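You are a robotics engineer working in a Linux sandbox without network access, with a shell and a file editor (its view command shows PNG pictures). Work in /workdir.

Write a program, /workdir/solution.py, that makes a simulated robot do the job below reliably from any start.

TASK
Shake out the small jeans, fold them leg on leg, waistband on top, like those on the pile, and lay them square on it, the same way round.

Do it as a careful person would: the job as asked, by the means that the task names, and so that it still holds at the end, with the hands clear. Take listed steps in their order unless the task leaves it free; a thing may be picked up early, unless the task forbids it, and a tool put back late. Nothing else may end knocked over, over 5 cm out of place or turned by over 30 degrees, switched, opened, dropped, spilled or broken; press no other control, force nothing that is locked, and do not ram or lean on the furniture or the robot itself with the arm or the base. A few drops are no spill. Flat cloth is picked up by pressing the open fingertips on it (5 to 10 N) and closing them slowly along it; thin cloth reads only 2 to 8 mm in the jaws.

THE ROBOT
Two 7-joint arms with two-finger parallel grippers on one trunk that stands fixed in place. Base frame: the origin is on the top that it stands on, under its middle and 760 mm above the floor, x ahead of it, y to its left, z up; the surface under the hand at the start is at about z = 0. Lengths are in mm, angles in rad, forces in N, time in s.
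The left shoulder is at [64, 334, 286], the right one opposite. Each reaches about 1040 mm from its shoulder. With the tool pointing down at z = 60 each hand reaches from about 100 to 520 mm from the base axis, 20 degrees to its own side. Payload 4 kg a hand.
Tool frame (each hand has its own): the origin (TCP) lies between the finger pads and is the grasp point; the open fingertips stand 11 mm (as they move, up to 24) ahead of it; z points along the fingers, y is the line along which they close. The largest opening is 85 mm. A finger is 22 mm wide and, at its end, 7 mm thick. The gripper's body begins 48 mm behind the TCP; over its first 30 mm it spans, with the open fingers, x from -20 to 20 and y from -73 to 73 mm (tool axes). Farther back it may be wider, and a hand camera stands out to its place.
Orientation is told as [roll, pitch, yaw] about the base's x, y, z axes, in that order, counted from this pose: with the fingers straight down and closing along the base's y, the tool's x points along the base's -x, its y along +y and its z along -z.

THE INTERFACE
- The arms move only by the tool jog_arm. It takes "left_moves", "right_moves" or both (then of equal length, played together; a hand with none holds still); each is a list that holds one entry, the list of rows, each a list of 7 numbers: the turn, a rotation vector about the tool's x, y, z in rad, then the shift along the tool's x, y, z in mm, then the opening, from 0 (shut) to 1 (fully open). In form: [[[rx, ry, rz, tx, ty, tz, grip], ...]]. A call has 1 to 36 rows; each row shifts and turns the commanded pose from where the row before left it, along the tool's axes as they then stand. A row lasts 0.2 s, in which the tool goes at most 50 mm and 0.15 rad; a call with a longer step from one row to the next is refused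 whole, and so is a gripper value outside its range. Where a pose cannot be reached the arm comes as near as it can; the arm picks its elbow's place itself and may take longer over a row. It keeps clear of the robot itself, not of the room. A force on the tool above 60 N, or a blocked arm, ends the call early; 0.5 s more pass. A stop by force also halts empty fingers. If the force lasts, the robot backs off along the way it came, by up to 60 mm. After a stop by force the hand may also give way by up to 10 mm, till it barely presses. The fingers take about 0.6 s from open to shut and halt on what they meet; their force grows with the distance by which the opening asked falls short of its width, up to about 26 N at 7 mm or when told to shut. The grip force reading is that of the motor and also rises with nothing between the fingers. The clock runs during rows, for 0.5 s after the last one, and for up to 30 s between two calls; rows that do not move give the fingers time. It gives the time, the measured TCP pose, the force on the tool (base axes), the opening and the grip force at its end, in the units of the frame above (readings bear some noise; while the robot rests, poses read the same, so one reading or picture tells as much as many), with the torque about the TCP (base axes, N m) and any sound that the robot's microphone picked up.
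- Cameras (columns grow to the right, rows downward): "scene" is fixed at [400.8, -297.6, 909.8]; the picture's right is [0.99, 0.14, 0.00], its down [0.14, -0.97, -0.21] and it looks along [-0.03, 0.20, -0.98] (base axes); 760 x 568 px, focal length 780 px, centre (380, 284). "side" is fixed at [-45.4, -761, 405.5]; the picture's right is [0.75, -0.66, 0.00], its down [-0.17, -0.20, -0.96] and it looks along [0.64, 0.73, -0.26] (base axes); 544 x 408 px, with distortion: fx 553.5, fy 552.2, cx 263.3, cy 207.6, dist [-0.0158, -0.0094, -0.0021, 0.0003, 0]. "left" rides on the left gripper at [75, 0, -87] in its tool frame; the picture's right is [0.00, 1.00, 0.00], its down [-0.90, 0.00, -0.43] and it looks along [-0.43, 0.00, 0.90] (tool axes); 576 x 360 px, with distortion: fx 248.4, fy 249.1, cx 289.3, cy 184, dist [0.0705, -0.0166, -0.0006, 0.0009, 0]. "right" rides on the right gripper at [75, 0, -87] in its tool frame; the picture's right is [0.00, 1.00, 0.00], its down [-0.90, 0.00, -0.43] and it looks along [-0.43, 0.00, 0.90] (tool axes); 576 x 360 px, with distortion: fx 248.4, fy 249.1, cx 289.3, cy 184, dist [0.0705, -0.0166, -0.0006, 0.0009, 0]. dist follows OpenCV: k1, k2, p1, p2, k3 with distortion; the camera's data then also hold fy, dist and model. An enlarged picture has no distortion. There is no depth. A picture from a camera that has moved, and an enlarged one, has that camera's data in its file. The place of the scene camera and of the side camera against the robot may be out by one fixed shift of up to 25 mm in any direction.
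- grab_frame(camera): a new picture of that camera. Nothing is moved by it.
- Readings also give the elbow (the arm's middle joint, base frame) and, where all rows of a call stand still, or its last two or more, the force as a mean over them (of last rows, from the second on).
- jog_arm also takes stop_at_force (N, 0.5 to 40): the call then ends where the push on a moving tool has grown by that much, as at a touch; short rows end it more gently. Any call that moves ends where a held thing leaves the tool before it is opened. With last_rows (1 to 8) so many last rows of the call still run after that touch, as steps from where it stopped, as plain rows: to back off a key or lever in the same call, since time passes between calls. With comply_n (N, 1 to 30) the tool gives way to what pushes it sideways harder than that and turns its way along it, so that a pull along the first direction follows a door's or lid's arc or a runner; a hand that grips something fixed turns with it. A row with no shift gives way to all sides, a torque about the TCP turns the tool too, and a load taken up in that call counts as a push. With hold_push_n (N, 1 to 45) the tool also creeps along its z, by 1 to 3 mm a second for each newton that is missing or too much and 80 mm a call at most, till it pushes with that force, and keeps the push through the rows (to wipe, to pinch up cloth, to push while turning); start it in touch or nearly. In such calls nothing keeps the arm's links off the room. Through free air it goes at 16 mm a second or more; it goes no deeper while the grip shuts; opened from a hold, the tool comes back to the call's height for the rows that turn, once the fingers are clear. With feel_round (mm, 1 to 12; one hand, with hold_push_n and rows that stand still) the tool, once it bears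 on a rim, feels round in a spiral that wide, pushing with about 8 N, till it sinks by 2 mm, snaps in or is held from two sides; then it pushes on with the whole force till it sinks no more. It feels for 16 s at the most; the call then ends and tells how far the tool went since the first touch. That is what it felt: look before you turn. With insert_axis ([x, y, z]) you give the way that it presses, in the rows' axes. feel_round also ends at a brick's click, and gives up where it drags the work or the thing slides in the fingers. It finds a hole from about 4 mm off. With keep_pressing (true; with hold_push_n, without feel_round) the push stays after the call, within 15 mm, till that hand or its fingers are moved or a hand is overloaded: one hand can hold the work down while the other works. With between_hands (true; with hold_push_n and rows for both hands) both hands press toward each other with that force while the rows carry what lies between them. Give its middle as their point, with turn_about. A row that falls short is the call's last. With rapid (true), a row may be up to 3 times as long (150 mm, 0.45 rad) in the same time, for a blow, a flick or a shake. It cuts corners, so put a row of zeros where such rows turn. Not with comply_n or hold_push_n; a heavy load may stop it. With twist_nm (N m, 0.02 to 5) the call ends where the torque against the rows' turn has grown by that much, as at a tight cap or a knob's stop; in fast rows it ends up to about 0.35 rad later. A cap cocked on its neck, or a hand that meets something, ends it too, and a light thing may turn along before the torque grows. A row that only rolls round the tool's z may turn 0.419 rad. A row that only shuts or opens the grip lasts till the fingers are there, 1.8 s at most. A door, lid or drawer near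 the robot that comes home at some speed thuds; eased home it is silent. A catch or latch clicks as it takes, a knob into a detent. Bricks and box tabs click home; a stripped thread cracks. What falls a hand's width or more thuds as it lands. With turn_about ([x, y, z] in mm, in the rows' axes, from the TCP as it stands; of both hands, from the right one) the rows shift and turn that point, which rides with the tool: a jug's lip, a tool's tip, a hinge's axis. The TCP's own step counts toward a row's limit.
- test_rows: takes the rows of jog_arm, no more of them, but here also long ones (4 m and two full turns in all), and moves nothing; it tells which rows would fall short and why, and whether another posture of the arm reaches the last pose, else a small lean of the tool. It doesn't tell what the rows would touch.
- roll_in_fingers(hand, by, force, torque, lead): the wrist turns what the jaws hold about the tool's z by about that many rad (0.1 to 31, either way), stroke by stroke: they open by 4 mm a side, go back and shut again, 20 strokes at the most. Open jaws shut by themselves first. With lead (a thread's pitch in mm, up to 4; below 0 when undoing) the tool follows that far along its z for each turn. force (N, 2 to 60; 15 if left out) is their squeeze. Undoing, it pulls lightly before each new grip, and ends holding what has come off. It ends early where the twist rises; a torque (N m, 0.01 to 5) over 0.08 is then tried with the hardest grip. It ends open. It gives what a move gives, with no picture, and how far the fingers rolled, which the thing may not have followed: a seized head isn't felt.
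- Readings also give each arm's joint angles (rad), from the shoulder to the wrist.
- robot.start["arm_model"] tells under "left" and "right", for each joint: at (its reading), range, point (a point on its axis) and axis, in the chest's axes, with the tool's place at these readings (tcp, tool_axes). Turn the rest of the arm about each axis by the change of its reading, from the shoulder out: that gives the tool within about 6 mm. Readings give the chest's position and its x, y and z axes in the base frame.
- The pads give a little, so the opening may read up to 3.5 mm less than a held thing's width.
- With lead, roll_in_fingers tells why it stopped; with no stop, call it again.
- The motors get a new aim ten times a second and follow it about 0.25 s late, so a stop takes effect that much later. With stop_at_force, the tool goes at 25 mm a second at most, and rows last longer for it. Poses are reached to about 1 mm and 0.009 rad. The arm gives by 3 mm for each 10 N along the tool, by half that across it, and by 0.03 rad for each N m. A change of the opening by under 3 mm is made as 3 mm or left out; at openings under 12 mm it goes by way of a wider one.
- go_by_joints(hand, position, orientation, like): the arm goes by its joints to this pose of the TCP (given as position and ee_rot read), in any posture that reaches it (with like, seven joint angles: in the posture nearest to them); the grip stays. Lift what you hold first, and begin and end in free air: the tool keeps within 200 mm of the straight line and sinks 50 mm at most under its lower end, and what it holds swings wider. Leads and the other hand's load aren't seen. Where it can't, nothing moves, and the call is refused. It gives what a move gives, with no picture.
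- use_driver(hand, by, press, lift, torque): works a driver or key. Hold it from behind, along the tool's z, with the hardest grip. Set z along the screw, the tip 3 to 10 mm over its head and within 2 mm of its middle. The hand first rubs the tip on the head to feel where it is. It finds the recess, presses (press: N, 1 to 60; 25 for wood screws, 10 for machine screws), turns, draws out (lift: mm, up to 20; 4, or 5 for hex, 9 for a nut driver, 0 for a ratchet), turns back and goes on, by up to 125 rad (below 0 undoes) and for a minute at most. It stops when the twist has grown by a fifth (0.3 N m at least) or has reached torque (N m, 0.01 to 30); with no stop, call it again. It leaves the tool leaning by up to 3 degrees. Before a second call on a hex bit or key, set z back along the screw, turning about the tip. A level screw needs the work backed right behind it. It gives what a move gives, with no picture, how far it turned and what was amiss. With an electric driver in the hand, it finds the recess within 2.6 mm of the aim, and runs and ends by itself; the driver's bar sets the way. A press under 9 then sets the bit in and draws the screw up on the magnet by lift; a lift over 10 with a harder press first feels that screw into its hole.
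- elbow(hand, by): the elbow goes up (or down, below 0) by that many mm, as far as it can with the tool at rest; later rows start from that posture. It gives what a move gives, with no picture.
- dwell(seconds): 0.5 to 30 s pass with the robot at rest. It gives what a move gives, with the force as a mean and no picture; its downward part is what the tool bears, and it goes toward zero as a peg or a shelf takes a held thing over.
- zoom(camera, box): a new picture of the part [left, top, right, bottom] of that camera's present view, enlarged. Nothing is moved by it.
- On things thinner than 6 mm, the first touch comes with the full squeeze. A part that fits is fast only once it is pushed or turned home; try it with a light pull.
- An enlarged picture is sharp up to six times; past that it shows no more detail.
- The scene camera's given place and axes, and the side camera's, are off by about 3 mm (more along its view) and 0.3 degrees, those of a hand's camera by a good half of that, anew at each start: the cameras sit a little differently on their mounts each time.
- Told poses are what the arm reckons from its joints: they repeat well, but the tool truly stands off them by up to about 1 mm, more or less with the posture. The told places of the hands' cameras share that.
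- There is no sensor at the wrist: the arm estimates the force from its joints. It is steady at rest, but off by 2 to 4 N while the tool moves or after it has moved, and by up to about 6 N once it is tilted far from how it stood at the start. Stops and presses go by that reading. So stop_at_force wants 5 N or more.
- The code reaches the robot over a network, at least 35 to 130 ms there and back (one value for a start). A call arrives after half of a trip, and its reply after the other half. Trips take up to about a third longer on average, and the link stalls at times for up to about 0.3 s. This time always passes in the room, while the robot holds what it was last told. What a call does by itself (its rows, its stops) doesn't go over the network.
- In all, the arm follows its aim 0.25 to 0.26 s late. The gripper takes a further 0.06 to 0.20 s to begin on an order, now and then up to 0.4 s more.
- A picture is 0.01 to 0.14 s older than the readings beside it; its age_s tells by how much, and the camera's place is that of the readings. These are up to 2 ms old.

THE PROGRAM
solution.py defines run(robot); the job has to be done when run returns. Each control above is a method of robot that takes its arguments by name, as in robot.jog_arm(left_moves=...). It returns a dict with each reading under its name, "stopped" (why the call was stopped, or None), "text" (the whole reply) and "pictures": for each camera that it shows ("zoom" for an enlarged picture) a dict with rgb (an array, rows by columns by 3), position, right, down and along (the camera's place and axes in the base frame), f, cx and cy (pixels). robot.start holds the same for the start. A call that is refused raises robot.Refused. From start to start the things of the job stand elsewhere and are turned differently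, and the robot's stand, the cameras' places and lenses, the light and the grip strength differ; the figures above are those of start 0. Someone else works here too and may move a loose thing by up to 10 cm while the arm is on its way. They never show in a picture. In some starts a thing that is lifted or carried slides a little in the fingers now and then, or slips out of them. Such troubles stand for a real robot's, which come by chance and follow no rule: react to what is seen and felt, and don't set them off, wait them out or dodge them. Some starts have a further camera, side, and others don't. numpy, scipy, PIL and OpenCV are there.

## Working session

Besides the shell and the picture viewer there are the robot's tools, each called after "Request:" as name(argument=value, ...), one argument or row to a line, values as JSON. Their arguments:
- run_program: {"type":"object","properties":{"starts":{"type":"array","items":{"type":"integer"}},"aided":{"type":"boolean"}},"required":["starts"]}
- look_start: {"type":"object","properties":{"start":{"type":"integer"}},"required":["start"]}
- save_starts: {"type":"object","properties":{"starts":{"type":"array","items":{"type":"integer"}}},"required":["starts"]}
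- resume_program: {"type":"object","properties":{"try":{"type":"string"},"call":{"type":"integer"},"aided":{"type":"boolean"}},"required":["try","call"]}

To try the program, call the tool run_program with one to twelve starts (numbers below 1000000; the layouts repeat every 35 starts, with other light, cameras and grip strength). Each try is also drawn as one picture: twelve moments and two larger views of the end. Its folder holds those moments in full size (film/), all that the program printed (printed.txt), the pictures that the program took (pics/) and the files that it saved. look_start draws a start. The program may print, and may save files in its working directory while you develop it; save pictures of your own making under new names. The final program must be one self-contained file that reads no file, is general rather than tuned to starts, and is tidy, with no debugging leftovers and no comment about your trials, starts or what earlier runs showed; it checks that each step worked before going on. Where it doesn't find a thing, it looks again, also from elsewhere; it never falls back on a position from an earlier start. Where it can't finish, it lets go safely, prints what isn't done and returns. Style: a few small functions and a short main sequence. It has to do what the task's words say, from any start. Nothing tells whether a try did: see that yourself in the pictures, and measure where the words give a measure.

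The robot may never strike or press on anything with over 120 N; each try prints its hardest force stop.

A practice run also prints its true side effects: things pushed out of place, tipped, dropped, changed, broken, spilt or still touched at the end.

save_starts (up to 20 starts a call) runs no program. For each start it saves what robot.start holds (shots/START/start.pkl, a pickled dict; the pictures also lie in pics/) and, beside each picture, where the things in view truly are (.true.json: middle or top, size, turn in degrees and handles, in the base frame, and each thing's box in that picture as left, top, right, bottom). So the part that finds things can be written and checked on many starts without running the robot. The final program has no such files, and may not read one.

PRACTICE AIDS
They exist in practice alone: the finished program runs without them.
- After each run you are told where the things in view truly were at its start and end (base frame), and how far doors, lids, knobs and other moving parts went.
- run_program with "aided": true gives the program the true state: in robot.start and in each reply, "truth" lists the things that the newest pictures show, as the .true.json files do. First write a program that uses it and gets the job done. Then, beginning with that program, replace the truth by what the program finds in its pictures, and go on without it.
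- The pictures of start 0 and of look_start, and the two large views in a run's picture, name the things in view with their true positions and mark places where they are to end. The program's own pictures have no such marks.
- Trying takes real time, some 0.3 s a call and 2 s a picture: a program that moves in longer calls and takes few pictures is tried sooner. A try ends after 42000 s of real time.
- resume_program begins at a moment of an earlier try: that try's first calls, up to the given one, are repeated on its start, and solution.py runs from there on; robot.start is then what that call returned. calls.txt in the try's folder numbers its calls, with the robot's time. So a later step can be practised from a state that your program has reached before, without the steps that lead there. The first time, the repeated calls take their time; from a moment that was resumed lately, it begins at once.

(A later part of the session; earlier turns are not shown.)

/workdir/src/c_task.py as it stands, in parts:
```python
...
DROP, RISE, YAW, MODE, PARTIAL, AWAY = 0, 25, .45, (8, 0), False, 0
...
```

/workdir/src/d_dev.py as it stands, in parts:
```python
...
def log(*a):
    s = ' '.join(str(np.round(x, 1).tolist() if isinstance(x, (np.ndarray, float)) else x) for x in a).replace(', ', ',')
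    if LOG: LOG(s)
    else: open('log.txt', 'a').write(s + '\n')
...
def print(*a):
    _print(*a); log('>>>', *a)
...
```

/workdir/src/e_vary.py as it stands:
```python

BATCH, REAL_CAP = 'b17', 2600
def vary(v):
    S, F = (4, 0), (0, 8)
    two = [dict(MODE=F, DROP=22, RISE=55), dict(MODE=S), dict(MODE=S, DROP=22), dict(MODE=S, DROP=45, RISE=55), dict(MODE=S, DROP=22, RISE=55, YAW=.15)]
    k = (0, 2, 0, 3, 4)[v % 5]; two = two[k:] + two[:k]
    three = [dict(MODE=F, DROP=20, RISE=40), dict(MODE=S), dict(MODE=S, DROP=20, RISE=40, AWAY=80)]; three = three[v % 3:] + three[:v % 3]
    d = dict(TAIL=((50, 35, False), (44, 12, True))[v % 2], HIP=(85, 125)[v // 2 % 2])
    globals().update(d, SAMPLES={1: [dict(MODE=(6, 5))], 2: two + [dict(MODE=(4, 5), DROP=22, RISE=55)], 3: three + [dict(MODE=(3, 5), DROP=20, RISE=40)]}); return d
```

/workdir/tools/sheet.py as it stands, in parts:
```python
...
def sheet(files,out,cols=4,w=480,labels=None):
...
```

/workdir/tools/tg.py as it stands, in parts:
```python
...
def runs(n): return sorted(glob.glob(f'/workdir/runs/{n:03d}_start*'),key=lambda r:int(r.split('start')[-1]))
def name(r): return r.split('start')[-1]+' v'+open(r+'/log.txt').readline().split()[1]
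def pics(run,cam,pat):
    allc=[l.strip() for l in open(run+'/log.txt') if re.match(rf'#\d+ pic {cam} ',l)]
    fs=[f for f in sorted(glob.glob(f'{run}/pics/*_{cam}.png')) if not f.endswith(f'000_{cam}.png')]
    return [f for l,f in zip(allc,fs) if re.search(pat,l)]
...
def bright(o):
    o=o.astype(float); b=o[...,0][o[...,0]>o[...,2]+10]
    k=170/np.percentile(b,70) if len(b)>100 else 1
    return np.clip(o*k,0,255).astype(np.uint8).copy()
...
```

```bash
cd /workdir; cat src/b_vision.py; cat tools/build.sh
```

```text
# ---------------------------------------------------------------- vision

CELL, CORNER, SHAPE = 2., np.array([-100., -1100.]), (600, 1000)  # the map of the table
PLACES = np.moveaxis(np.indices(SHAPE), 0, -1) * CELL + CORNER
FINGERS = np.array([(0, 300), (140, 262), (170, 212), (207, 212), (203, 342), (373, 342), (369, 212),
                    (407, 212), (436, 262), (576, 300), (576, 360), (0, 360)])  # in a hand camera's picture
PILE_TOP = 54.

# along points from the end with the waistband to the other; half holds half the length and half the width.
Pile = namedtuple('Pile', 'centre along half')


def pile_axes(pile):
    return np.array([pile.along, left_of(pile.along)])


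def lens(picture):
    matrix = [[picture['f'], 0, picture['cx']], [0, picture.get('fy', picture['f']), picture['cy']], [0, 0, 1]]
    return np.array(matrix, float), np.array(picture.get('dist', np.zeros(5)), float)


def on_level(picture, pixels, z):
    """Where the rays through pixels meet the height z."""
    flat = cv2.undistortPoints(np.reshape(pixels, (-1, 1, 2)).astype(float), *lens(picture))[:, 0]
    rays = flat @ np.array([picture['right'], picture['down']]) + picture['along']
    eye = np.array(picture['position'])
    return eye[:2] + rays[:, :2] * (eye[2] - z) / np.maximum(-rays[:, 2:], .05)


def sample(picture, image, places, z):
    """The values of an image at a grid of places at height z."""
    axes = np.array([picture['right'], picture['down'], picture['along']])
    local = (raised(places.reshape(-1, 2), z) - picture['position']) @ axes.T
    pixels = cv2.projectPoints(local, np.zeros(3), np.zeros(3), *lens(picture))[0]
    return cv2.remap(image, pixels.reshape(places.shape).astype(np.float32), None, cv2.INTER_LINEAR)


def grid(centre, way, along, across):
    return centre + along[:, None, None] * way + across[:, None] * left_of(way)


def blueness(picture):
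    rgb = cv2.GaussianBlur(picture['rgb'].astype(np.float32), (0, 0), .8)
    return (rgb[..., 2] - rgb[..., 0]) / (rgb.sum(-1) + 15)


def denim(picture):
    """Mask of the denim in a hand camera's picture."""
    blue = cv2.fillPoly(blueness(picture), [FINGERS], -1)
    smooth = cv2.blur(blue, (3, 3))
    core = (smooth > max(np.percentile(smooth, 99) - .085, .015)).astype(np.uint8)
    core = cv2.morphologyEx(core, cv2.MORPH_OPEN, np.ones((5, 5), np.uint8))
    core = cv2.morphologyEx(core, cv2.MORPH_CLOSE, np.ones((5, 5), np.uint8))
    return core | (cv2.dilate(core, np.ones((5, 5), np.uint8)) & (blue > -.08))


def paint(chart, outline, value):
    cv2.fillPoly(chart, [np.round((outline - CORNER)[:, ::-1] / CELL).astype(np.int32)], value)


def patches(pictures, z, pile=None):
    """The patches of denim at height z but for the pile, as the nearest camera sees them: arrays of points, largest first."""
    whole, nearest = np.zeros(SHAPE, np.uint8), np.full(SHAPE, np.inf)
    for picture in pictures:
        chart, eye = np.zeros_like(whole), np.array(picture['position'])
        mask = cv2.resize(denim(picture), None, fx=2, fy=2, interpolation=cv2.INTER_NEAREST)
        for outline in cv2.findContours(mask, cv2.RETR_EXTERNAL, cv2.CHAIN_APPROX_NONE)[0]:
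            paint(chart, on_level(picture, outline / 2 - .25, z), 1)
        if pile:
            foot = grid(pile.centre, pile.along, *np.outer(pile.half + 17, (-1, 1))).reshape(-1, 2)
            top = eye[:2] + (foot - eye[:2]) * (eye[2] - z) / (eye[2] - PILE_TOP)
            paint(chart, cv2.convexHull(np.r_[foot, top].astype(np.float32))[:, 0], 0)
        far = distance(PLACES, eye[:2])
        whole, nearest = np.where(far < nearest, chart, whole), np.minimum(far, nearest)
    count, labels, stats, _ = cv2.connectedComponentsWithStats(whole, connectivity=4)
    return sorted((PLACES[labels == n] for n in range(1, count) if stats[n, 4] * CELL ** 2 > 3000), key=len, reverse=True)


def jeans_in(pictures, pile, z=6):
    found = patches(pictures, z, pile)
    check(found, 'the jeans are not in sight')
    return found[0]


def boxed(points):
    """The least rectangle round a patch, as a Pile, and how much of it the patch fills."""
    centre, size, angle = cv2.minAreaRect(points.astype(np.float32))
    along = unit(np.radians(angle + 90 * (size[1] > size[0])))
    box = Pile(np.array(centre), along * np.sign(along[0] + 1e-9), np.sort(size)[::-1] / 2)
    return box, len(points) * CELL ** 2 / (np.prod(size) + 1)


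def pile_in(picture):
    """The patch that looks most like a pile of folded jeans, or None."""
    boxes = [boxed(points) for points in patches([picture], PILE_TOP - 14)]
    boxes = [(box, fill) for box, fill in boxes if fill > .85 and 105 < box.half[0] < 165 and 80 < box.half[1] < 130]
    return max(boxes, key=lambda found: found[1])[0] if boxes else None


def stitching(picture, pile, end):
    """How clearly the seam of a waistband shows across one end (+1 or -1) of the pile."""
    places = grid(pile.centre, end * pile.along, pile.half[0] - np.arange(14., 66), np.arange(-10., 70))
    light = np.log(sample(picture, picture['rgb'][..., 2].astype(np.float32), places, PILE_TOP - 8) + 5).mean(1)
    return (light[:-12] + light[12:] - 2 * light[6:-6]).max()


def loose_end(points):
    """The point of a patch that sticks out most, and the way from there into the patch."""
    rim = cv2.convexHull(points.astype(np.float32))[:, 0].astype(float)
    tip = rim[np.maximum(260 - distance(rim[:, None], points[::7]), 0).sum(1).argmin()]
    return tip, toward(tip, points[distance(points, tip) < 90].mean(0))


def leg_end(points, way):
    """Middle of the end of a band of cloth that runs along way, and its direction there."""
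    for _ in range(3):
        depth = (points @ way).max() - points @ way
        check(depth.max() > 60, 'no leg lies in sight')
        near = points[(depth > 35) & (depth < 75)].mean(0)
        behind = points[(depth > 125) & (depth < 165) & (distance(points, near) < 170)]
        if len(behind):
            way = toward(behind.mean(0), near)
    along, across = (points - near) @ way, (points - near) @ left_of(way)
    check((np.abs(across) < 15).any(), 'no leg lies in sight')
    end = along[np.abs(across) < 15].max()
    band = across[(np.abs(along - end + 30) < 8) & (np.abs(across) < 130)]
    return near + end * way + (band.max() + band.min()) / 2 * left_of(way), way


def waist_edge(points, way):
    """The waistband that ends a patch toward way: its outward normal, its near and its far corner."""
    def length(normal):
        along = points @ normal
        return (along > along.max() - 22).sum() * (1 + normal @ way)

    points = points[points @ way > (points @ way).max() - 160]
    normal = max(unit(heading(way) + np.radians(np.arange(-50, 51, 2))), key=length)
    across = left_of(normal) * np.sign(left_of(normal)[0])
    near, far = [points[np.argmax(points @ (1.3 * normal + side * across))] for side in (-1, 1)]
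    return normal, near, far


def spans(points, origin, way, stations):
    """The offsets of a patch's right and left edge from a line, at stations along it."""
    along, across = (points - origin) @ way, (points - origin) @ left_of(way)
    bands = [across[np.abs(along - station) < 5] for station in stations]
    check(all(map(len, bands)), 'the jeans do not lie stretched out')
    return np.array([(band.min(), band.max()) for band in bands])


def straight(points, near, far):
    """Whether the edge of a patch keeps close to the line between its near and its far corner."""
    bulge = spans(points, (near + far) / 2, toward(near, far), np.arange(-90, 91, 15))[:, 1]
    return np.abs(bulge).max() < 22


def astride(points, spot):
    """The place beside spot where fingers that are open along x both stand best on a patch."""
    places = spot + np.arange(-30, 31, 3)[:, None] * X
    cover = [(distance(points, places[:, None] + side * FULL / 2 * X) < 22).sum(1) for side in (-1, 1)]
    return places[np.min(cover, 0).argmax()]


def left_behind(picture, end, way):
    """Whether denim still lies on the table from end on along way, as far as the picture shows that stretch."""
    places = grid(end, way, np.arange(20., 111, 10), np.arange(-50., 51, 10))
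    blue = (blueness(picture) > -.06).astype(np.uint8)
    return sample(picture, blue, places, 4).sum() > .4 * sample(picture, np.ones_like(blue), places, 4).sum()


def rumpled(picture, pile):
    """The depth of the shadows that run across the top of the jeans on the pile."""
    places = grid(pile.centre, pile.along, np.arange(-110., 115), np.arange(-55., 35))
    blue = cv2.GaussianBlur(picture['rgb'][..., 2].astype(np.float32), (0, 0), .7)
    light = np.log(sample(picture, blue, places, PILE_TOP + 48) + 5)
    return np.percentile(cv2.morphologyEx(light, cv2.MORPH_BLACKHAT, np.ones((31, 1), np.uint8))[25:-25], 98)


#!/bin/bash
cd /workdir/src
if [ "$1" = final ]; then cat a_arms.py b_vision.py c_task.py > ../solution.py; else cat a_arms.py b_vision.py c_task.py d_dev.py e_vary.py > ../solution.py; fi
wc -l ../solution.py
```

Request:
run_program(
  starts=[1031,1028,1047,1035,1022],
  aided=true,
)

```text
start 1031: the program ran to its end; ended at 562 s after 258 calls; force stops 0; side effects: none; picture: runs/017_start1031/film.png
truly, at the start (base frame, mm): small blue jeans middle [479.0, -65.0, 27.0], its own corners (two of the hem, then the upper outer ends) [[483.0, -221.0, 19.0], [541.0, -123.0, 24.0], [555.0, 5.0, 10.0], [481.0, -87.0, 6.0]], the middle of its top edge [477.0, -23.0, 2.0], 26% lying open; folded small jeans middle [275.0, 414.0, 40.0], turned 91.0 degrees; folded small jeans middle [281.0, 418.0, 13.0], turned 89.0 degrees
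truly, at the end (base frame, mm): small blue jeans middle [423.0, -122.0, 19.0], its own corners (two of the hem, then the upper outer ends) [[518.0, 22.0, 10.0], [387.0, 46.0, 4.0], [422.0, -130.0, 32.0], [524.0, -285.0, 24.0]], the middle of its top edge [449.0, -192.0, 92.0], 35% lying open; folded small jeans middle [275.0, 414.0, 40.0], turned 91.0 degrees; folded small jeans middle [281.0, 418.0, 13.0], turned 89.0 degrees
TIDY OK
time up

start 1028: the program ran to its end; ended at 326 s after 153 calls; force stops 0; side effects: none; picture: runs/017_start1028/film.png
truly, at the start (base frame, mm): small blue jeans middle [518.0, -37.0, 27.0], its own corners (two of the hem, then the upper outer ends) [[486.0, -190.0, 19.0], [565.0, -107.0, 24.0], [607.0, 13.0, 10.0], [514.0, -59.0, 6.0]], the middle of its top edge [525.0, 4.0, 2.0], 26% lying open; folded small jeans middle [325.0, 414.0, 40.0], turned 91.0 degrees; folded small jeans middle [331.0, 418.0, 13.0], turned 89.0 degrees
truly, at the end (base frame, mm): small blue jeans middle [477.0, -72.0, 19.0], its own corners (two of the hem, then the upper outer ends) [[480.0, -54.0, 14.0], [407.0, -330.0, 2.0], [365.0, 17.0, 19.0], [474.0, 40.0, 48.0]], the middle of its top edge [493.0, 46.0, 58.0], 37% lying open; folded small jeans middle [325.0, 414.0, 40.0], turned 91.0 degrees
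This attempt failed: the waistband does not lie open
This attempt failed: the waistband does not lie open
time up

start 1047: the program ran to its end; ended at 542 s after 262 calls; force stops 0; side effects: none; picture: runs/017_start1047/film.png
truly, at the start (base frame, mm): small blue jeans middle [606.0, -66.0, 27.0], its own corners (two of the hem, then the upper outer ends) [[640.0, -219.0, 19.0], [678.0, -111.0, 24.0], [667.0, 16.0, 10.0], [612.0, -87.0, 6.0]], the middle of its top edge [596.0, -26.0, 2.0], 26% lying open; folded small jeans middle [425.0, 364.0, 40.0], turned 91.0 degrees; folded small jeans middle [431.0, 368.0, 13.0], turned 89.0 degrees
truly, at the end (base frame, mm): small blue jeans middle [422.0, -203.0, 17.0], its own corners (two of the hem, then the upper outer ends) [[459.0, -14.0, 10.0], [377.0, 5.0, 5.0], [376.0, -231.0, 48.0], [490.0, -303.0, 27.0]], the middle of its top edge [375.0, -266.0, 44.0], 36% lying open; folded small jeans middle [425.0, 364.0, 40.0], turned 91.0 degrees; folded small jeans middle [431.0, 368.0, 13.0], turned 89.0 degrees
TIDY the jeans hang over the pile
time up

start 1035: the program ran to its end; ended at 396 s after 165 calls; force stops 0; side effects: none; picture: runs/017_start1035/film.png
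truly, at the start (base frame, mm): small blue jeans middle [533.0, -56.0, 27.0], its own corners (two of the hem, then the upper outer ends) [[560.0, -209.0, 19.0], [603.0, -104.0, 24.0], [598.0, 24.0, 10.0], [538.0, -77.0, 6.0]], the middle of its top edge [525.0, -15.0, 2.0], 26% lying open; folded small jeans middle [325.0, 364.0, 40.0], turned 91.0 degrees; folded small jeans middle [331.0, 368.0, 13.0], turned 89.0 degrees
truly, at the end (base frame, mm): small blue jeans middle [408.0, -173.0, 7.0], its own corners (two of the hem, then the upper outer ends) [[242.0, -489.0, 18.0], [509.0, -469.0, 7.0], [555.0, 168.0, 6.0], [300.0, 176.0, 23.0]], the middle of its top edge [420.0, 176.0, 2.0], 90% lying open
Shaking again: the jeans do not lie flat
time up

start 1022: the program ran to its end; ended at 389 s after 169 calls; force stops 0; side effects: none; picture: runs/017_start1022/film.png
truly, at the start (base frame, mm): small blue jeans middle [612.0, -302.0, 27.0], its own corners (two of the hem, then the upper outer ends) [[623.0, -457.0, 19.0], [676.0, -357.0, 24.0], [684.0, -229.0, 10.0], [614.0, -323.0, 6.0]], the middle of its top edge [607.0, -260.0, 2.0], 26% lying open; folded small jeans middle [425.0, 164.0, 40.0], turned 91.0 degrees; folded small jeans middle [432.0, 168.0, 13.0], turned 89.0 degrees
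truly, at the end (base frame, mm): small blue jeans middle [404.0, -253.0, 8.0], its own corners (two of the hem, then the upper outer ends) [[320.0, -665.0, 25.0], [481.0, -460.0, 25.0], [500.0, 71.0, 11.0], [257.0, 12.0, 24.0]], the middle of its top edge [372.0, 48.0, 2.0], 80% lying open
Shaking again: the jeans do not lie flat
time up
```

```bash
cd /workdir; cat /tmp/s30.py; cat /tmp/s13.py; cat tools/tg.py; for d in runs/017_*; do echo == $d; grep -E 'variant|sample|>>>|flat|strip|overhang|rumpled|left_behind|REFUSED|!!' $d/log.txt | cut -c1-200; done
```

```text
import sys; sys.path.insert(0,'/workdir/tools')
from tg import *
N=int(sys.argv[1]); ims=[];lab=[]
for r in runs(N):
    L=open(r+'/log.txt').read().split('\n'); fs=pics(r,'left','swing'); k=0
    for i,l in enumerate(L):
        if re.match(r'#\d+ pic left swing',l):
            p=L[i-1]; lay=3 if 'hems' in p else 1 if 'open_waist' in p else 2
            lh=eval(re.search(r' l:(\[.*?\])',p)[1]); rh=eval(re.search(r' r:(\[.*?\])',p)[1])
            t=eval(L[i+1].strip()[2:]) if L[i+1].startswith('    T') else None
            print(name(r),'lay',lay,lh,rh,t and (t['own_corners'],t['neck'],t['centre']))
            ims.append(cv2.imread(fs[k])); lab.append(f'{name(r)} lay {lay}'); k+=1
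for n,o in ((2,'a'),(3,'b')):
    s=[(i,l) for i,l in zip(ims,lab) if l.endswith(str(n))][:12]
    sheet([i for i,l in s],f'/workdir/viz/{o}.png',3,520,[l for i,l in s])
import sys; sys.path.insert(0,'/workdir/tools')
from tg import *
N=int(sys.argv[1]); want=sys.argv[2:]; ims=[];lab=[]
for r in runs(N):
    if want and r.split('start')[-1] not in want: continue
    for pat in ('find_waist','find_hems',' shake_out'):
        s=scans(r,pat if pat[0]!=' ' else ' shake_out(?=.scan)')
        ims.append(s[0][30:] if s else np.zeros((288,445,3),np.uint8)); lab.append(name(r)+' '+pat)
sheet(ims[:18],'/workdir/viz/a.png',3,500,lab[:18])
if ims[18:]: sheet(ims[18:],'/workdir/viz/b.png',3,500,lab[18:])
import sys,re,glob; sys.path.insert(0,'/workdir/tools')
from lib import *; from sheet import sheet
def runs(n): return sorted(glob.glob(f'/workdir/runs/{n:03d}_start*'),key=lambda r:int(r.split('start')[-1]))
def name(r): return r.split('start')[-1]+' v'+open(r+'/log.txt').readline().split()[1]
def pics(run,cam,pat):
    allc=[l.strip() for l in open(run+'/log.txt') if re.match(rf'#\d+ pic {cam} ',l)]
    fs=[f for f in sorted(glob.glob(f'{run}/pics/*_{cam}.png')) if not f.endswith(f'000_{cam}.png')]
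    return [f for l,f in zip(allc,fs) if re.search(pat,l)]
def pile_of(run):
    l=[l for l in open(run+'/log.txt') if '= pile_in Pile' in l][1]
    return np.array(eval(re.search(r'centre=\((\[.*?\])',l)[1]))
def both(a,b,box,res=1.6,z=5):
    A,B=load(a),load(b); oa,ob=ortho(A,*box,res,z),ortho(B,*box,res,z)
    m=int((box[3]-(A['position'][1]+B['position'][1])/2)/res); oa[:,m:]=ob[:,m:]
    return bright(oa[...,::-1])
def bright(o):
    o=o.astype(float); b=o[...,0][o[...,0]>o[...,2]+10]
    k=170/np.percentile(b,70) if len(b)>100 else 1
    return np.clip(o*k,0,255).astype(np.uint8).copy()
def scans(r,pat,res=2.2):
    c=pile_of(r); return [both(a,b,(50,750,c[1]-960,c[1]+20),res) for a,b in zip(pics(r,'left',pat+'.*scan'),pics(r,'right',pat+'.*scan'))]
def stage(n,pat,cols=4,w=470,out='viz/a.png'):
    ims=[];lab=[]
    for r in runs(n):
        for k,o in enumerate(scans(r,pat)): ims.append(o); lab.append(name(r)+f' #{k}')
    sheet(ims,'/workdir/'+out,cols,w,lab)
if __name__=='__main__': stage(int(sys.argv[1]),sys.argv[2],int(sys.argv[3]) if len(sys.argv)>3 else 4,int(sys.argv[4]) if len(sys.argv)>4 else 470)
== runs/017_start1022
variant 3 {'TAIL': (44,12,True),'HIP': 125}
sample 1 {'MODE': (6,5)}
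sample 2 {'MODE': (4,0),'DROP': 45,'RISE': 55}
sample 2 {'MODE': (4,0),'DROP': 22,'RISE': 55,'YAW': 0.15}
sample 2 {'MODE': (0,8),'DROP': 22,'RISE': 55}
sample 2 {'MODE': (4,0)}
sample 2 {'MODE': (4,0),'DROP': 22}
sample 2 {'MODE': (4,5),'DROP': 22,'RISE': 55}
sample 3 {'MODE': (0,8),'DROP': 20,'RISE': 40}
sample 3 {'MODE': (4,0)}
sample 3 {'MODE': (4,0),'DROP': 20,'RISE': 40,'AWAY': 80}
sample 3 {'MODE': (3,5),'DROP': 20,'RISE': 40}
#152 [363.6/6920] shake_out.lay_by_hems.shake_and_lay.shake_and_lay.raise_elbow s0 l:[473,-464,10] w2.4 F[0,2,0] L[11,-36] Y-0 E[297,-2,390] q[1.0,1.3,-0.3,0.7,0.1,0.5,-1.0] r:[325,-468,14] w3.2 F[-1,
   flat 710.0 257.5 [305.2,322.8,323.8,246.0,229.8,119.0,112.4] 90.0
>>> Shaking again: the jeans do not lie flat
>>> time up
== runs/017_start1028
variant 0 {'TAIL': (50,35,False),'HIP': 85}
sample 1 {'MODE': (6,5)}
#40 [104.5/1943] open_waist.shake_and_lay.shake_and_lay.raise_elbow s0 l:[528,-399,14] w6.7 F[-1,0,3] L[15,-26] Y0 E[300,6,406] q[0.9,1.3,-0.2,0.6,0.2,0.7,-1.0] r:[271,-400,13] w6.7 F[0,0,2] L[-7,9] Y
>>> This attempt failed: the waistband does not lie open
sample 1 {'MODE': (6,5)}
#124 [275.5/4771] open_waist.shake_and_lay.shake_and_lay.raise_elbow s0 l:[531,-399,12] w2.8 F[-2,0,3] L[16,-26] Y-0 E[281,-7,406] q[1.0,1.3,0.1,0.6,-0.1,0.7,-0.9] r:[270,-399,13] w3.9 F[0,1,0] L[-8,1
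>>> This attempt failed: the waistband does not lie open
>>> time up
== runs/017_start1031
variant 1 {'TAIL': (44,12,True),'HIP': 85}
sample 1 {'MODE': (6,5)}
#40 [108.0/1949] open_waist.shake_and_lay.shake_and_lay.raise_elbow s0 l:[531,-412,13] w2.9 F[-2,-2,-3] L[17,-28] Y-0 E[289,-3,402] q[1.0,1.3,-0.1,0.6,0.0,0.6,-1.0] r:[270,-412,12] w8.4 F[1,2,0] L[-7,
sample 2 {'MODE': (4,0),'DROP': 22}
sample 2 {'MODE': (4,0),'DROP': 45,'RISE': 55}
sample 2 {'MODE': (4,0),'DROP': 22,'RISE': 55,'YAW': 0.15}
sample 2 {'MODE': (0,8),'DROP': 22,'RISE': 55}
sample 2 {'MODE': (4,0)}
sample 2 {'MODE': (4,5),'DROP': 22,'RISE': 55}
#106 [268.5/4932] shake_out.shake_and_lay.shake_and_lay.raise_elbow s0 l:[488,-392,10] w6.4 F[-3,0,-3] L[8,-24] Y-0 E[315,17,405] q[0.9,1.3,-0.3,0.6,0.3,0.8,-1.1] r:[311,-394,13] w4.1 F[2,2,1] L[-2,13
sample 3 {'MODE': (4,0)}
sample 3 {'MODE': (4,0),'DROP': 20,'RISE': 40,'AWAY': 80}
sample 3 {'MODE': (0,8),'DROP': 20,'RISE': 40}
sample 3 {'MODE': (3,5),'DROP': 20,'RISE': 40}
   flat 702.0 268.0 [278.6,339.2,367.4,282.4,255.0,237.6,211.8] 90.0
   flat 704.0 268.0 [278.4,339.4,367.4,282.4,254.8,238.2,212.0] 90.0
#178 [430.9/8196] lift_strip.find_strip.scan.swing s0 l:[379,169,450] w85.3 F[-1,0,-1] L[10,0] Y-0 E[62,335,707] q[0.4,0.0,-0.1,1.4,0.1,1.6,-0.5] r:[217,-401,134] w84.7 F[0,2,-1] L[-16,6] Y-90 E[148,-
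#179 [434.8/8203] lift_strip.find_strip.scan.swing s0 l:[379,168,450] w85.3 F[-2,0,-1] L[10,0] Y-0 E[62,335,707] q[0.4,0.0,-0.1,1.4,0.1,1.6,-0.5] r:[379,-322,451] w84.7 F[0,2,-2] L[10,0] Y0 E[14,-338,
#180 pic left lift_strip.find_strip.scan
#181 pic right lift_strip.find_strip.scan
   strip 188.0 711.2 [[-74.0,-93.1,-104.6,-105.4,-101.3,-88.3,-83.5,-76.7,-73.9,-69.1,-66.2],[64.6,73.6,78.4,75.1,68.0,64.8,63.0,58.3,51.2,49.5,44.9]]
   = find_strip (([333.45,256.51]),([276.36,-452.34]))
#182 [437.6/8210] lift_strip.pinch.touch.move s0 l:[330,203,110] w81.2 F[-3,0,-1] L[-6,0] Y-4 E[198,290,681] q[0.3,0.4,-0.1,2.2,-0.0,0.7,-0.3] r:[279,-419,109] w80.9 F[2,3,0] L[-33,3] Y-5 E[289,-367,6
#183 [438.8/8217] lift_strip.pinch.touch.move s0 l:[330,205,11] w81.2 F[-1,-2,0] L[-6,0] Y-4 E[288,256,632] q[0.3,0.6,-0.1,2.2,0.0,0.4,-0.3] r:[279,-421,16] w80.9 F[0,3,0] L[-33,3] Y-5 E[357,-382,580]
#184 [440.7/8244] lift_strip.pinch.touch.rest s0 l:[329,203,4] w80.9 F[-2,-2,6] L[-6,0] Y-5 E[294,255,628] q[0.3,0.6,-0.1,2.3,0.0,0.4,-0.3] r:[275,-420,11] w80.9 F[2,3,2] L[-33,3] Y-5 E[359,-383,577] 
#185 [444.2/8311] lift_strip.pinch s0 l:[328,170,17] w10.7 F[0,1,8] L[-6,0] Y-5 E[276,234,634] q[0.4,0.6,-0.1,2.2,-0.0,0.4,-0.4] r:[282,-385,18] w8.1 F[1,-2,8] L[-33,3] Y-5 E[356,-362,583] q[-0.1,0.8,
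#186 [446.7/8370] lift_strip.move s0 l:[314,19,203] w8.7 F[-1,-1,-3] L[-6,0] Y-4 E[172,234,680] q[0.7,0.4,-0.1,1.7,-0.0,1.2,-0.8] r:[287,-233,205] w7.5 F[0,0,-2] L[-33,3] Y-5 E[222,-301,673] q[0.2,0.4
#187 pic right lift_strip
   = left_behind np.False_
#207 [481.2/9225] tidy.overhang.swing s0 l:[280,320,400] w85.3 F[0,0,-2] L[10,0] Y-0 E[-90,325,679] q[-0.1,-0.4,-0.1,1.8,-0.0,1.5,0.0] r:[282,127,449] w85.3 F[0,2,0] L[-1,24] Y0 E[120,-268,698] q[0.9,
#208 pic left tidy.overhang
   overhang [-0.0,-1.0] -4.0
#226 [506.2/9700] tidy.tidy.overhang.swing s0 l:[279,320,400] w85.3 F[-1,-1,1] L[10,0] Y0 E[-92,327,678] q[-0.1,-0.4,-0.1,1.8,-0.0,1.5,-0.0] r:[281,127,449] w85.3 F[1,3,0] L[-1,24] Y0 E[120,-268,698] 
#227 pic left tidy.tidy.overhang
   overhang [-0.0,-1.0] -4.0
#228 [508.2/9705] tidy.tidy.overhang.swing s0 l:[351,418,400] w85.3 F[-1,0,-2] L[10,0] Y0 E[-8,328,701] q[-0.1,-0.2,0.2,1.7,-0.0,1.4,0.3] r:[282,127,449] w85.3 F[1,3,0] L[-1,24] Y0 E[120,-268,698] q[0
#229 pic left tidy.tidy.overhang
   overhang [1.0,0.0] 4.0
#230 [510.9/9712] tidy.tidy.overhang.swing s0 l:[279,516,400] w85.3 F[-2,0,0] L[10,0] Y-0 E[9,286,701] q[-0.8,-0.2,0.1,1.7,-0.1,1.5,0.8] r:[281,127,448] w85.3 F[1,3,0] L[-1,24] Y0 E[120,-268,698] q[0.
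#231 pic left tidy.tidy.overhang
   overhang [0.0,1.0] 0.0
#232 [512.7/9717] tidy.tidy.overhang.swing s0 l:[164,418,400] w85.3 F[0,0,-1] L[11,-5] Y-0 E[-86,204,660] q[-0.7,-0.5,0.2,1.9,-0.1,1.7,0.9] r:[281,127,448] w85.3 F[1,3,0] L[-1,24] Y0 E[120,-268,698] q
#233 pic left tidy.tidy.overhang
   overhang [-1.0,-0.0] 12.0
   = rumpled np.float32(0.10)
>>> TIDY OK
REFUSED go_by_joints tidy.loosen.scan.swing it found no way there; nothing moved
>>> time up
== runs/017_start1035
variant 2 {'TAIL': (50,35,False),'HIP': 125}
sample 1 {'MODE': (6,5)}
#39 [113.3/2040] open_waist.shake_and_lay.shake_and_lay.raise_elbow s0 l:[532,-171,313] w3.9 F[-1,1,-2] L[15,-32] Y4 E[250,236,649] q[0.5,0.5,-0.4,1.3,-0.0,0.8,-0.8] r:[272,-170,311] w7.4 F[1,-1,-2] L
#41 [117.8/2162] open_waist.shake_and_lay.shake_and_lay.raise_elbow s0 l:[529,-448,15] w3.9 F[0,1,2] L[20,-34] Y-0 E[288,-8,390] q[1.0,1.3,-0.1,0.6,0.2,0.5,-1.1] r:[270,-446,11] w7.4 F[1,0,0] L[-6,9] 
sample 2 {'MODE': (0,8),'DROP': 22,'RISE': 55}
sample 2 {'MODE': (4,0)}
sample 2 {'MODE': (4,0),'DROP': 22}
sample 2 {'MODE': (4,0),'DROP': 45,'RISE': 55}
sample 2 {'MODE': (4,0),'DROP': 22,'RISE': 55,'YAW': 0.15}
#96 [238.5/4235] shake_out.shake_and_lay.shake_and_lay.raise_elbow s0 l:[492,-159,319] w13.3 F[-1,1,-2] L[7,-35] Y1 E[237,248,659] q[0.5,0.5,-0.3,1.3,-0.3,0.9,-0.6] r:[310,-157,322] w2.7 F[-1,1,0] L[-
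sample 2 {'MODE': (4,5),'DROP': 22,'RISE': 55}
#107 [264.6/4725] shake_out.shake_and_lay.shake_and_lay.raise_elbow s0 l:[490,-158,318] w13.3 F[-1,2,-3] L[14,-34] Y4 E[223,261,667] q[0.4,0.4,-0.4,1.4,-0.1,0.7,-0.8] r:[310,-156,322] w2.7 F[0,-1,0] L
#109 [269.1/4806] shake_out.shake_and_lay.shake_and_lay.raise_elbow s0 l:[488,-442,13] w13.3 F[0,0,0] L[13,-32] Y-0 E[290,-4,399] q[1.0,1.3,-0.2,0.6,0.1,0.6,-1.0] r:[311,-443,12] w2.7 F[-1,-1,-1] L[0,
sample 3 {'MODE': (4,0),'DROP': 20,'RISE': 40,'AWAY': 80}
sample 3 {'MODE': (0,8),'DROP': 20,'RISE': 40}
sample 3 {'MODE': (4,0)}
sample 3 {'MODE': (3,5),'DROP': 20,'RISE': 40}
   flat 666.0 254.4 [266.0,337.2,363.0,282.0,257.0,249.0,104.0] 86.0
>>> Shaking again: the jeans do not lie flat
>>> time up
== runs/017_start1047
variant 4 {'TAIL': (50,35,False),'HIP': 85}
sample 1 {'MODE': (6,5)}
#39 [97.6/1728] open_waist.shake_and_lay.shake_and_lay.raise_elbow s0 l:[531,-176,314] w8.3 F[1,1,0] L[15,-32] Y4 E[246,231,650] q[0.5,0.5,-0.3,1.3,-0.1,0.8,-0.8] r:[272,-174,311] w8.1 F[1,0,-2] L[-11
#41 [102.1/1866] open_waist.shake_and_lay.shake_and_lay.raise_elbow s0 l:[531,-450,15] w8.8 F[0,2,3] L[20,-34] Y-0 E[286,-9,391] q[1.0,1.3,-0.1,0.6,0.1,0.5,-1.1] r:[270,-449,11] w8.1 F[1,2,1] L[-6,9] 
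sample 2 {'MODE': (4,0),'DROP': 22,'RISE': 55,'YAW': 0.15}
sample 2 {'MODE': (0,8),'DROP': 22,'RISE': 55}
sample 2 {'MODE': (4,0)}
sample 2 {'MODE': (4,0),'DROP': 22}
sample 2 {'MODE': (4,0),'DROP': 45,'RISE': 55}
#96 [231.1/4211] shake_out.shake_and_lay.shake_and_lay.raise_elbow s0 l:[493,-161,317] w6.8 F[1,1,-1] L[14,-34] Y4 E[214,247,669] q[0.5,0.4,-0.3,1.4,-0.2,0.7,-0.7] r:[309,-158,321] w3.6 F[0,1,0] L[-10
sample 2 {'MODE': (4,5),'DROP': 22,'RISE': 55}
#107 [251.7/4613] shake_out.shake_and_lay.shake_and_lay.raise_elbow s0 l:[491,-160,320] w6.8 F[1,1,-1] L[14,-33] Y4 E[222,259,668] q[0.4,0.4,-0.4,1.4,-0.1,0.7,-0.8] r:[309,-162,326] w3.6 F[1,2,-2] L[-
#109 [255.7/4686] shake_out.shake_and_lay.shake_and_lay.raise_elbow s0 l:[489,-445,12] w6.5 F[1,1,1] L[13,-32] Y-0 E[288,-6,397] q[1.0,1.3,-0.2,0.6,0.1,0.6,-1.0] r:[308,-447,13] w3.6 F[0,2,1] L[-1,10]
sample 3 {'MODE': (4,0)}
sample 3 {'MODE': (4,0),'DROP': 20,'RISE': 40,'AWAY': 80}
sample 3 {'MODE': (0,8),'DROP': 20,'RISE': 40}
sample 3 {'MODE': (3,5),'DROP': 20,'RISE': 40}
#157 [369.6/6995] shake_out.lay_by_hems.shake_and_lay.shake_and_lay.raise_elbow s0 l:[505,-462,11] w2.3 F[1,1,2] L[19,-34] Y-0 E[276,-16,389] q[1.0,1.3,-0.1,0.6,0.1,0.5,-1.1] r:[296,-465,14] w2.9 F[0,
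   flat 703.5 266.5 [278.2,334.2,367.8,285.0,257.8,247.0,193.0] 94.0
   flat 703.7 266.5 [278.2,334.2,368.0,284.8,257.8,246.6,192.4] 94.0
#182 [412.3/7717] lift_strip.find_strip.scan.swing s0 l:[379,115,450] w85.3 F[0,0,0] L[10,0] Y-0 E[84,311,706] q[0.9,0.1,0.2,1.3,0.1,1.6,-0.6] r:[226,-468,131] w85.3 F[-1,2,-1] L[-9,6] Y-86 E[146,-360
#183 [415.6/7727] lift_strip.find_strip.scan.swing s0 l:[379,116,450] w85.3 F[0,0,0] L[10,0] Y-0 E[84,311,706] q[0.9,0.1,0.2,1.3,0.1,1.6,-0.6] r:[380,-375,451] w85.3 F[-1,-1,0] L[10,0] Y0 E[17,-336,70
#184 pic left lift_strip.find_strip.scan
#185 pic right lift_strip.find_strip.scan
   strip 180.9 705.6 [[-72.3,-86.6,-96.9,-98.8,-97.2,-77.4,-77.5,-75.8,-73.9,-72.1,-72.3],[63.8,73.6,77.5,75.2,66.9,60.9,58.7,50.5,50.4,50.2,40.0]]
   = find_strip (([304.98,191.20]),([283.51,-514.03]))
#186 [418.4/7737] lift_strip.pinch.touch.move s0 l:[304,138,109] w81.1 F[-1,0,0] L[-6,0] Y-1 E[172,233,680] q[0.8,0.4,0.2,2.1,-0.2,0.7,-0.4] r:[286,-481,109] w81.6 F[-2,0,0] L[-36,1] Y-2 E[309,-392,62
#187 [420.9/7780] lift_strip.pinch.touch.move s0 l:[304,139,11] w80.3 F[-1,0,0] L[-6,0] Y-1 E[250,184,631] q[0.7,0.6,0.1,2.2,-0.3,0.4,-0.3] r:[283,-482,16] w81.6 F[0,0,0] L[-36,1] Y-2 E[366,-410,563] 
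#188 [422.9/7838] lift_strip.pinch.touch.rest s0 l:[303,139,6] w80.9 F[-1,0,6] L[-6,0] Y-1 E[255,181,628] q[0.7,0.6,0.1,2.2,-0.3,0.4,-0.3] r:[278,-482,9] w80.1 F[1,0,6] L[-36,2] Y-2 E[368,-414,560] q[
#189 [426.3/7955] lift_strip.pinch s0 l:[303,104,17] w11.2 F[-2,3,8] L[-6,0] Y-1 E[236,165,630] q[0.8,0.6,0.1,2.2,-0.3,0.5,-0.4] r:[284,-447,18] w7.5 F[1,-2,7] L[-36,1] Y-2 E[368,-390,566] q[-0.2,0.8,
#190 [428.2/8021] lift_strip.move s0 l:[297,-47,204] w10.9 F[-1,0,-1] L[-6,0] Y-2 E[151,174,666] q[1.1,0.4,0.2,1.6,-0.2,1.2,-0.8] r:[279,-297,206] w6.8 F[0,0,-1] L[-36,1] Y-2 E[226,-315,672] q[0.1,0.4
#191 pic right lift_strip
   = left_behind np.False_
#211 [459.7/8605] tidy.overhang.swing s0 l:[430,266,400] w85.3 F[1,2,0] L[10,0] Y0 E[68,336,707] q[-0.0,0.0,-0.2,1.5,0.0,1.4,-0.2] r:[432,74,451] w85.3 F[0,1,0] L[5,22] Y0 E[183,-255,681] q[0.6,0.4,-0
#212 pic left tidy.overhang
   overhang [-0.0,-1.0] 42.0
#230 [486.0/9109] tidy.tidy.overhang.swing s0 l:[430,266,400] w85.3 F[0,0,1] L[10,0] Y-0 E[68,336,707] q[-0.1,0.0,-0.3,1.5,0.0,1.4,-0.2] r:[432,74,450] w85.3 F[0,0,0] L[5,22] Y0 E[183,-255,681] q[0.6,
#231 pic left tidy.tidy.overhang
   overhang [-0.0,-1.0] 102.0
#232 [488.4/9115] tidy.tidy.overhang.swing s0 l:[500,365,400] w85.3 F[0,0,2] L[10,0] Y0 E[132,332,700] q[0.0,0.2,0.2,1.4,-0.1,1.4,0.1] r:[432,74,451] w85.3 F[0,0,0] L[5,22] Y0 E[182,-255,681] q[0.6,0.
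#233 pic left tidy.tidy.overhang
   overhang [1.0,0.0] 10.0
#234 [490.9/9123] tidy.tidy.overhang.swing s0 l:[430,464,400] w85.3 F[0,0,0] L[10,0] Y0 E[80,347,706] q[-0.5,0.1,-0.1,1.5,-0.1,1.4,0.4] r:[432,74,451] w85.3 F[0,0,0] L[5,22] Y0 E[183,-255,681] q[0.6,0
#235 pic left tidy.tidy.overhang
   overhang [0.0,1.0] 2.0
#236 [493.2/9130] tidy.tidy.overhang.swing s0 l:[240,365,400] w85.3 F[1,0,1] L[5,0] Y-0 E[-94,314,677] q[-0.1,-0.4,0.0,1.8,0.0,1.6,0.2] r:[432,74,451] w85.3 F[0,0,0] L[5,22] Y0 E[182,-255,681] q[0.6,0
#237 pic left tidy.tidy.overhang
   overhang [-1.0,-0.0] 30.0
>>> TIDY the jeans hang over the pile
REFUSED go_by_joints tidy.loosen.scan.swing it found no way there; nothing moved
>>> time up
```

```bash
cd /workdir; cat > /tmp/s40.py <<'E'
import sys; sys.path.insert(0,'/workdir/tools')
from tg import *
N=17
for r in runs(N):
    L=open(r+'/log.txt').read().split('\n'); cur=None
    for i,l in enumerate(L):
        if l.startswith('sample'): cur=l
        if re.match(r'#\d+ pic left swing',l):
            p=L[i-1]
            lh=eval(re.search(r' l:(\[.*?\])',p)[1]); rh=eval(re.search(r' r:(\[.*?\])',p)[1])
            t=eval(L[i+1].strip()[2:]) if L[i+1].startswith('    T') else None
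            print(name(r),cur[7:].replace("'",""),lh,rh,t and t['own_corners'])
E
python3 /tmp/s40.py
cat > /tmp/s41.py <<'E'
import sys; sys.path.insert(0,'/workdir/tools')
from tg import *
N=17; lay=sys.argv[1]; cam=sys.argv[2]; ims=[];lab=[]
for r in runs(N):
    L=open(r+'/log.txt').read().split('\n'); cur=None; fs=pics(r,cam,'laid'); k=0
    for i,l in enumerate(L):
        if l.startswith('sample'): cur=l
        if re.match(rf'#\d+ pic {cam} laid',l):
            if cur.split()[1]==lay:
                ims.append(bright(cv2.imread(fs[k]))); lab.append(name(r)+' '+re.sub(r"[' {}]|MODE|:",'',cur[9:]))
            k+=1
print(len(ims))
sheet(ims,'/workdir/viz/'+sys.argv[3]+'.png',int(sys.argv[4]),int(sys.argv[5]),lab)
E
python3 /tmp/s41.py 2 left a 5 400; python3 /tmp/s41.py 3 left b 3 560
```

```text
1022 v3 1 {MODE: (6,5)} [530, 8, 680] [271, 7, 680] [[237, -11, 663], [530, 55, 659], [455, 24, 50], [217, -8, 96]]
1022 v3 2 {MODE: (4,0),DROP: 45,RISE: 55} [488, 33, 670] [312, 32, 715] [[297, -19, 56], [445, 11, 15], [508, 47, 648], [292, 25, 740]]
1022 v3 2 {MODE: (4,0),DROP: 22,RISE: 55,YAW: 0.15} [488, 33, 693] [312, 31, 715] [[275, 8, 55], [502, -8, 39], [517, 40, 673], [292, 25, 740]]
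1022 v3 2 {MODE: (0,8),DROP: 22,RISE: 55} [488, 34, 693] [311, 32, 716] [[296, -16, 54], [507, 17, 38], [512, 46, 672], [291, 25, 739]]
1022 v3 2 {MODE: (4,0)} [489, 34, 686] [311, 32, 685] [[295, -24, 29], [540, -14, 32], [515, 48, 665], [291, 26, 708]]
1022 v3 2 {MODE: (4,0),DROP: 22} [488, 33, 663] [312, 32, 685] [[298, -38, 29], [496, 8, 7], [515, 48, 643], [294, 28, 707]]
1022 v3 2 {MODE: (4,5),DROP: 22,RISE: 55} [488, 34, 693] [312, 32, 715] [[292, -4, 55], [498, 6, 36], [515, 51, 674], [300, 29, 734]]
1022 v3 3 {MODE: (0,8),DROP: 20,RISE: 40} [476, 238, 764] [325, 238, 784] [[303, 248, 790], [473, 264, 749], [522, 181, 82], [287, 221, 100]]
1022 v3 3 {MODE: (4,0)} [476, 237, 769] [325, 238, 769] [[304, 248, 775], [472, 266, 756], [536, 195, 85], [294, 254, 85]]
1022 v3 3 {MODE: (4,0),DROP: 20,RISE: 40,AWAY: 80} [474, 237, 764] [325, 237, 784] [[306, 248, 791], [469, 270, 748], [508, 180, 78], [277, 261, 101]]
1022 v3 3 {MODE: (3,5),DROP: 20,RISE: 40} [476, 238, 764] [326, 237, 784] [[307, 248, 790], [469, 270, 748], [517, 191, 78], [278, 228, 100]]
1028 v0 1 {MODE: (6,5)} [529, 256, 665] [271, 255, 664] [[206, 243, 654], [508, 295, 636], [402, 261, 20], [366, 231, 95]]
1028 v0 1 {MODE: (6,5)} [530, 256, 665] [270, 254, 666] [[534, 291, 636], [277, 179, 65], [286, 252, 671], [225, 299, 531]]
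1031 v1 1 {MODE: (6,5)} [530, 256, 680] [270, 256, 681] [[219, 235, 681], [532, 296, 644], [459, 286, 49], [230, 250, 92]]
1031 v1 2 {MODE: (4,0),DROP: 22} [489, 282, 663] [311, 282, 684] [[255, 281, 9], [472, 268, 6], [505, 313, 653], [287, 271, 709]]
1031 v1 2 {MODE: (4,0),DROP: 45,RISE: 55} [489, 282, 671] [310, 282, 714] [[266, 281, 40], [414, 275, 14], [507, 312, 659], [288, 270, 739]]
1031 v1 2 {MODE: (4,0),DROP: 22,RISE: 55,YAW: 0.15} [490, 283, 693] [310, 282, 714] [[268, 260, 39], [490, 248, 33], [512, 313, 688], [289, 270, 738]]
1031 v1 2 {MODE: (0,8),DROP: 22,RISE: 55} [490, 282, 693] [310, 281, 714] [[261, 273, 39], [484, 236, 33], [509, 312, 681], [289, 271, 738]]
1031 v1 2 {MODE: (4,0)} [490, 282, 685] [310, 282, 685] [[275, 374, 62], [498, 261, 25], [508, 311, 673], [288, 271, 709]]
1031 v1 2 {MODE: (4,5),DROP: 22,RISE: 55} [489, 283, 693] [310, 282, 714] [[271, 262, 41], [469, 238, 33], [507, 312, 680], [288, 272, 740]]
1031 v1 3 {MODE: (4,0)} [505, 292, 715] [294, 292, 715] [[260, 318, 720], [497, 316, 685], [518, 268, 42], [331, 423, 64]]
1031 v1 3 {MODE: (4,0),DROP: 20,RISE: 40,AWAY: 80} [505, 293, 709] [295, 292, 729] [[261, 319, 730], [495, 315, 681], [530, 246, 37], [290, 295, 26]]
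1031 v1 3 {MODE: (0,8),DROP: 20,RISE: 40} [506, 292, 710] [294, 292, 730] [[262, 323, 729], [494, 316, 682], [523, 244, 37], [286, 290, 26]]
1031 v1 3 {MODE: (3,5),DROP: 20,RISE: 40} [505, 292, 710] [295, 293, 729] [[269, 325, 728], [492, 318, 680], [528, 232, 35], [285, 257, 28]]
1035 v2 1 {MODE: (6,5)} [529, 207, 665] [270, 207, 664] [[219, 183, 664], [534, 204, 662], [483, 217, 38], [244, 213, 68]]
1035 v2 2 {MODE: (0,8),DROP: 22,RISE: 55} [488, 232, 693] [310, 232, 716] [[289, 197, 40], [476, 224, 55], [510, 251, 676], [302, 239, 726]]
1035 v2 2 {MODE: (4,0)} [489, 232, 685] [311, 233, 684] [[308, 362, 62], [497, 187, 47], [511, 251, 669], [301, 241, 696]]
1035 v2 2 {MODE: (4,0),DROP: 22} [489, 232, 662] [310, 232, 684] [[277, 218, 5], [487, 225, 25], [511, 250, 645], [303, 239, 695]]
1035 v2 2 {MODE: (4,0),DROP: 45,RISE: 55} [489, 232, 671] [311, 232, 713] [[274, 197, 37], [436, 184, 37], [511, 249, 653], [305, 239, 723]]
1035 v2 2 {MODE: (4,0),DROP: 22,RISE: 55,YAW: 0.15} [489, 232, 693] [311, 232, 714] [[286, 220, 38], [499, 212, 53], [518, 247, 681], [306, 240, 725]]
1035 v2 2 {MODE: (4,5),DROP: 22,RISE: 55} [489, 232, 694] [310, 232, 714] [[281, 183, 42], [489, 165, 56], [512, 251, 677], [304, 241, 726]]
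1035 v2 3 {MODE: (4,0),DROP: 20,RISE: 40,AWAY: 80} [505, 243, 709] [295, 242, 730] [[252, 240, 742], [499, 237, 708], [541, 204, 50], [318, 324, 60]]
1035 v2 3 {MODE: (0,8),DROP: 20,RISE: 40} [505, 243, 710] [295, 243, 730] [[253, 251, 738], [500, 234, 710], [544, 189, 53], [297, 239, 40]]
1035 v2 3 {MODE: (4,0)} [504, 242, 715] [295, 242, 715] [[257, 256, 722], [499, 231, 714], [566, 166, 59], [327, 245, 27]]
1035 v2 3 {MODE: (3,5),DROP: 20,RISE: 40} [505, 242, 710] [296, 243, 729] [[262, 263, 733], [506, 232, 701], [542, 191, 52], [297, 242, 38]]
1047 v4 1 {MODE: (6,5)} [530, 205, 665] [270, 205, 664] [[226, 177, 655], [540, 208, 662], [491, 207, 55], [248, 195, 74]]
1047 v4 2 {MODE: (4,0),DROP: 22,RISE: 55,YAW: 0.15} [490, 231, 693] [310, 230, 714] [[268, 225, 42], [486, 215, 36], [514, 257, 684], [287, 220, 739]]
1047 v4 2 {MODE: (0,8),DROP: 22,RISE: 55} [492, 231, 693] [310, 230, 714] [[258, 206, 43], [469, 182, 38], [511, 259, 679], [287, 221, 740]]
1047 v4 2 {MODE: (4,0)} [492, 230, 686] [311, 231, 685] [[263, 288, 28], [502, 208, 27], [510, 258, 671], [288, 221, 710]]
1047 v4 2 {MODE: (4,0),DROP: 22} [491, 230, 663] [309, 230, 685] [[266, 169, 15], [467, 239, 8], [510, 258, 649], [287, 221, 710]]
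1047 v4 2 {MODE: (4,0),DROP: 45,RISE: 55} [490, 230, 670] [309, 230, 714] [[273, 207, 41], [404, 235, 17], [510, 258, 655], [289, 220, 738]]
1047 v4 2 {MODE: (4,5),DROP: 22,RISE: 55} [491, 230, 692] [310, 231, 715] [[271, 213, 43], [464, 196, 33], [511, 259, 677], [289, 222, 739]]
1047 v4 3 {MODE: (4,0)} [505, 240, 715] [295, 241, 715] [[264, 261, 724], [495, 273, 688], [542, 188, 38], [295, 215, 25]]
1047 v4 3 {MODE: (4,0),DROP: 20,RISE: 40,AWAY: 80} [505, 239, 710] [295, 241, 729] [[270, 261, 739], [492, 272, 687], [519, 321, 58], [263, 314, 51]]
1047 v4 3 {MODE: (0,8),DROP: 20,RISE: 40} [505, 240, 710] [296, 241, 730] [[268, 261, 739], [494, 276, 686], [513, 217, 21], [265, 221, 40]]
1047 v4 3 {MODE: (3,5),DROP: 20,RISE: 40} [505, 241, 709] [296, 241, 729] [[267, 260, 737], [495, 276, 686], [512, 216, 21], [264, 215, 40]]
20
12
```

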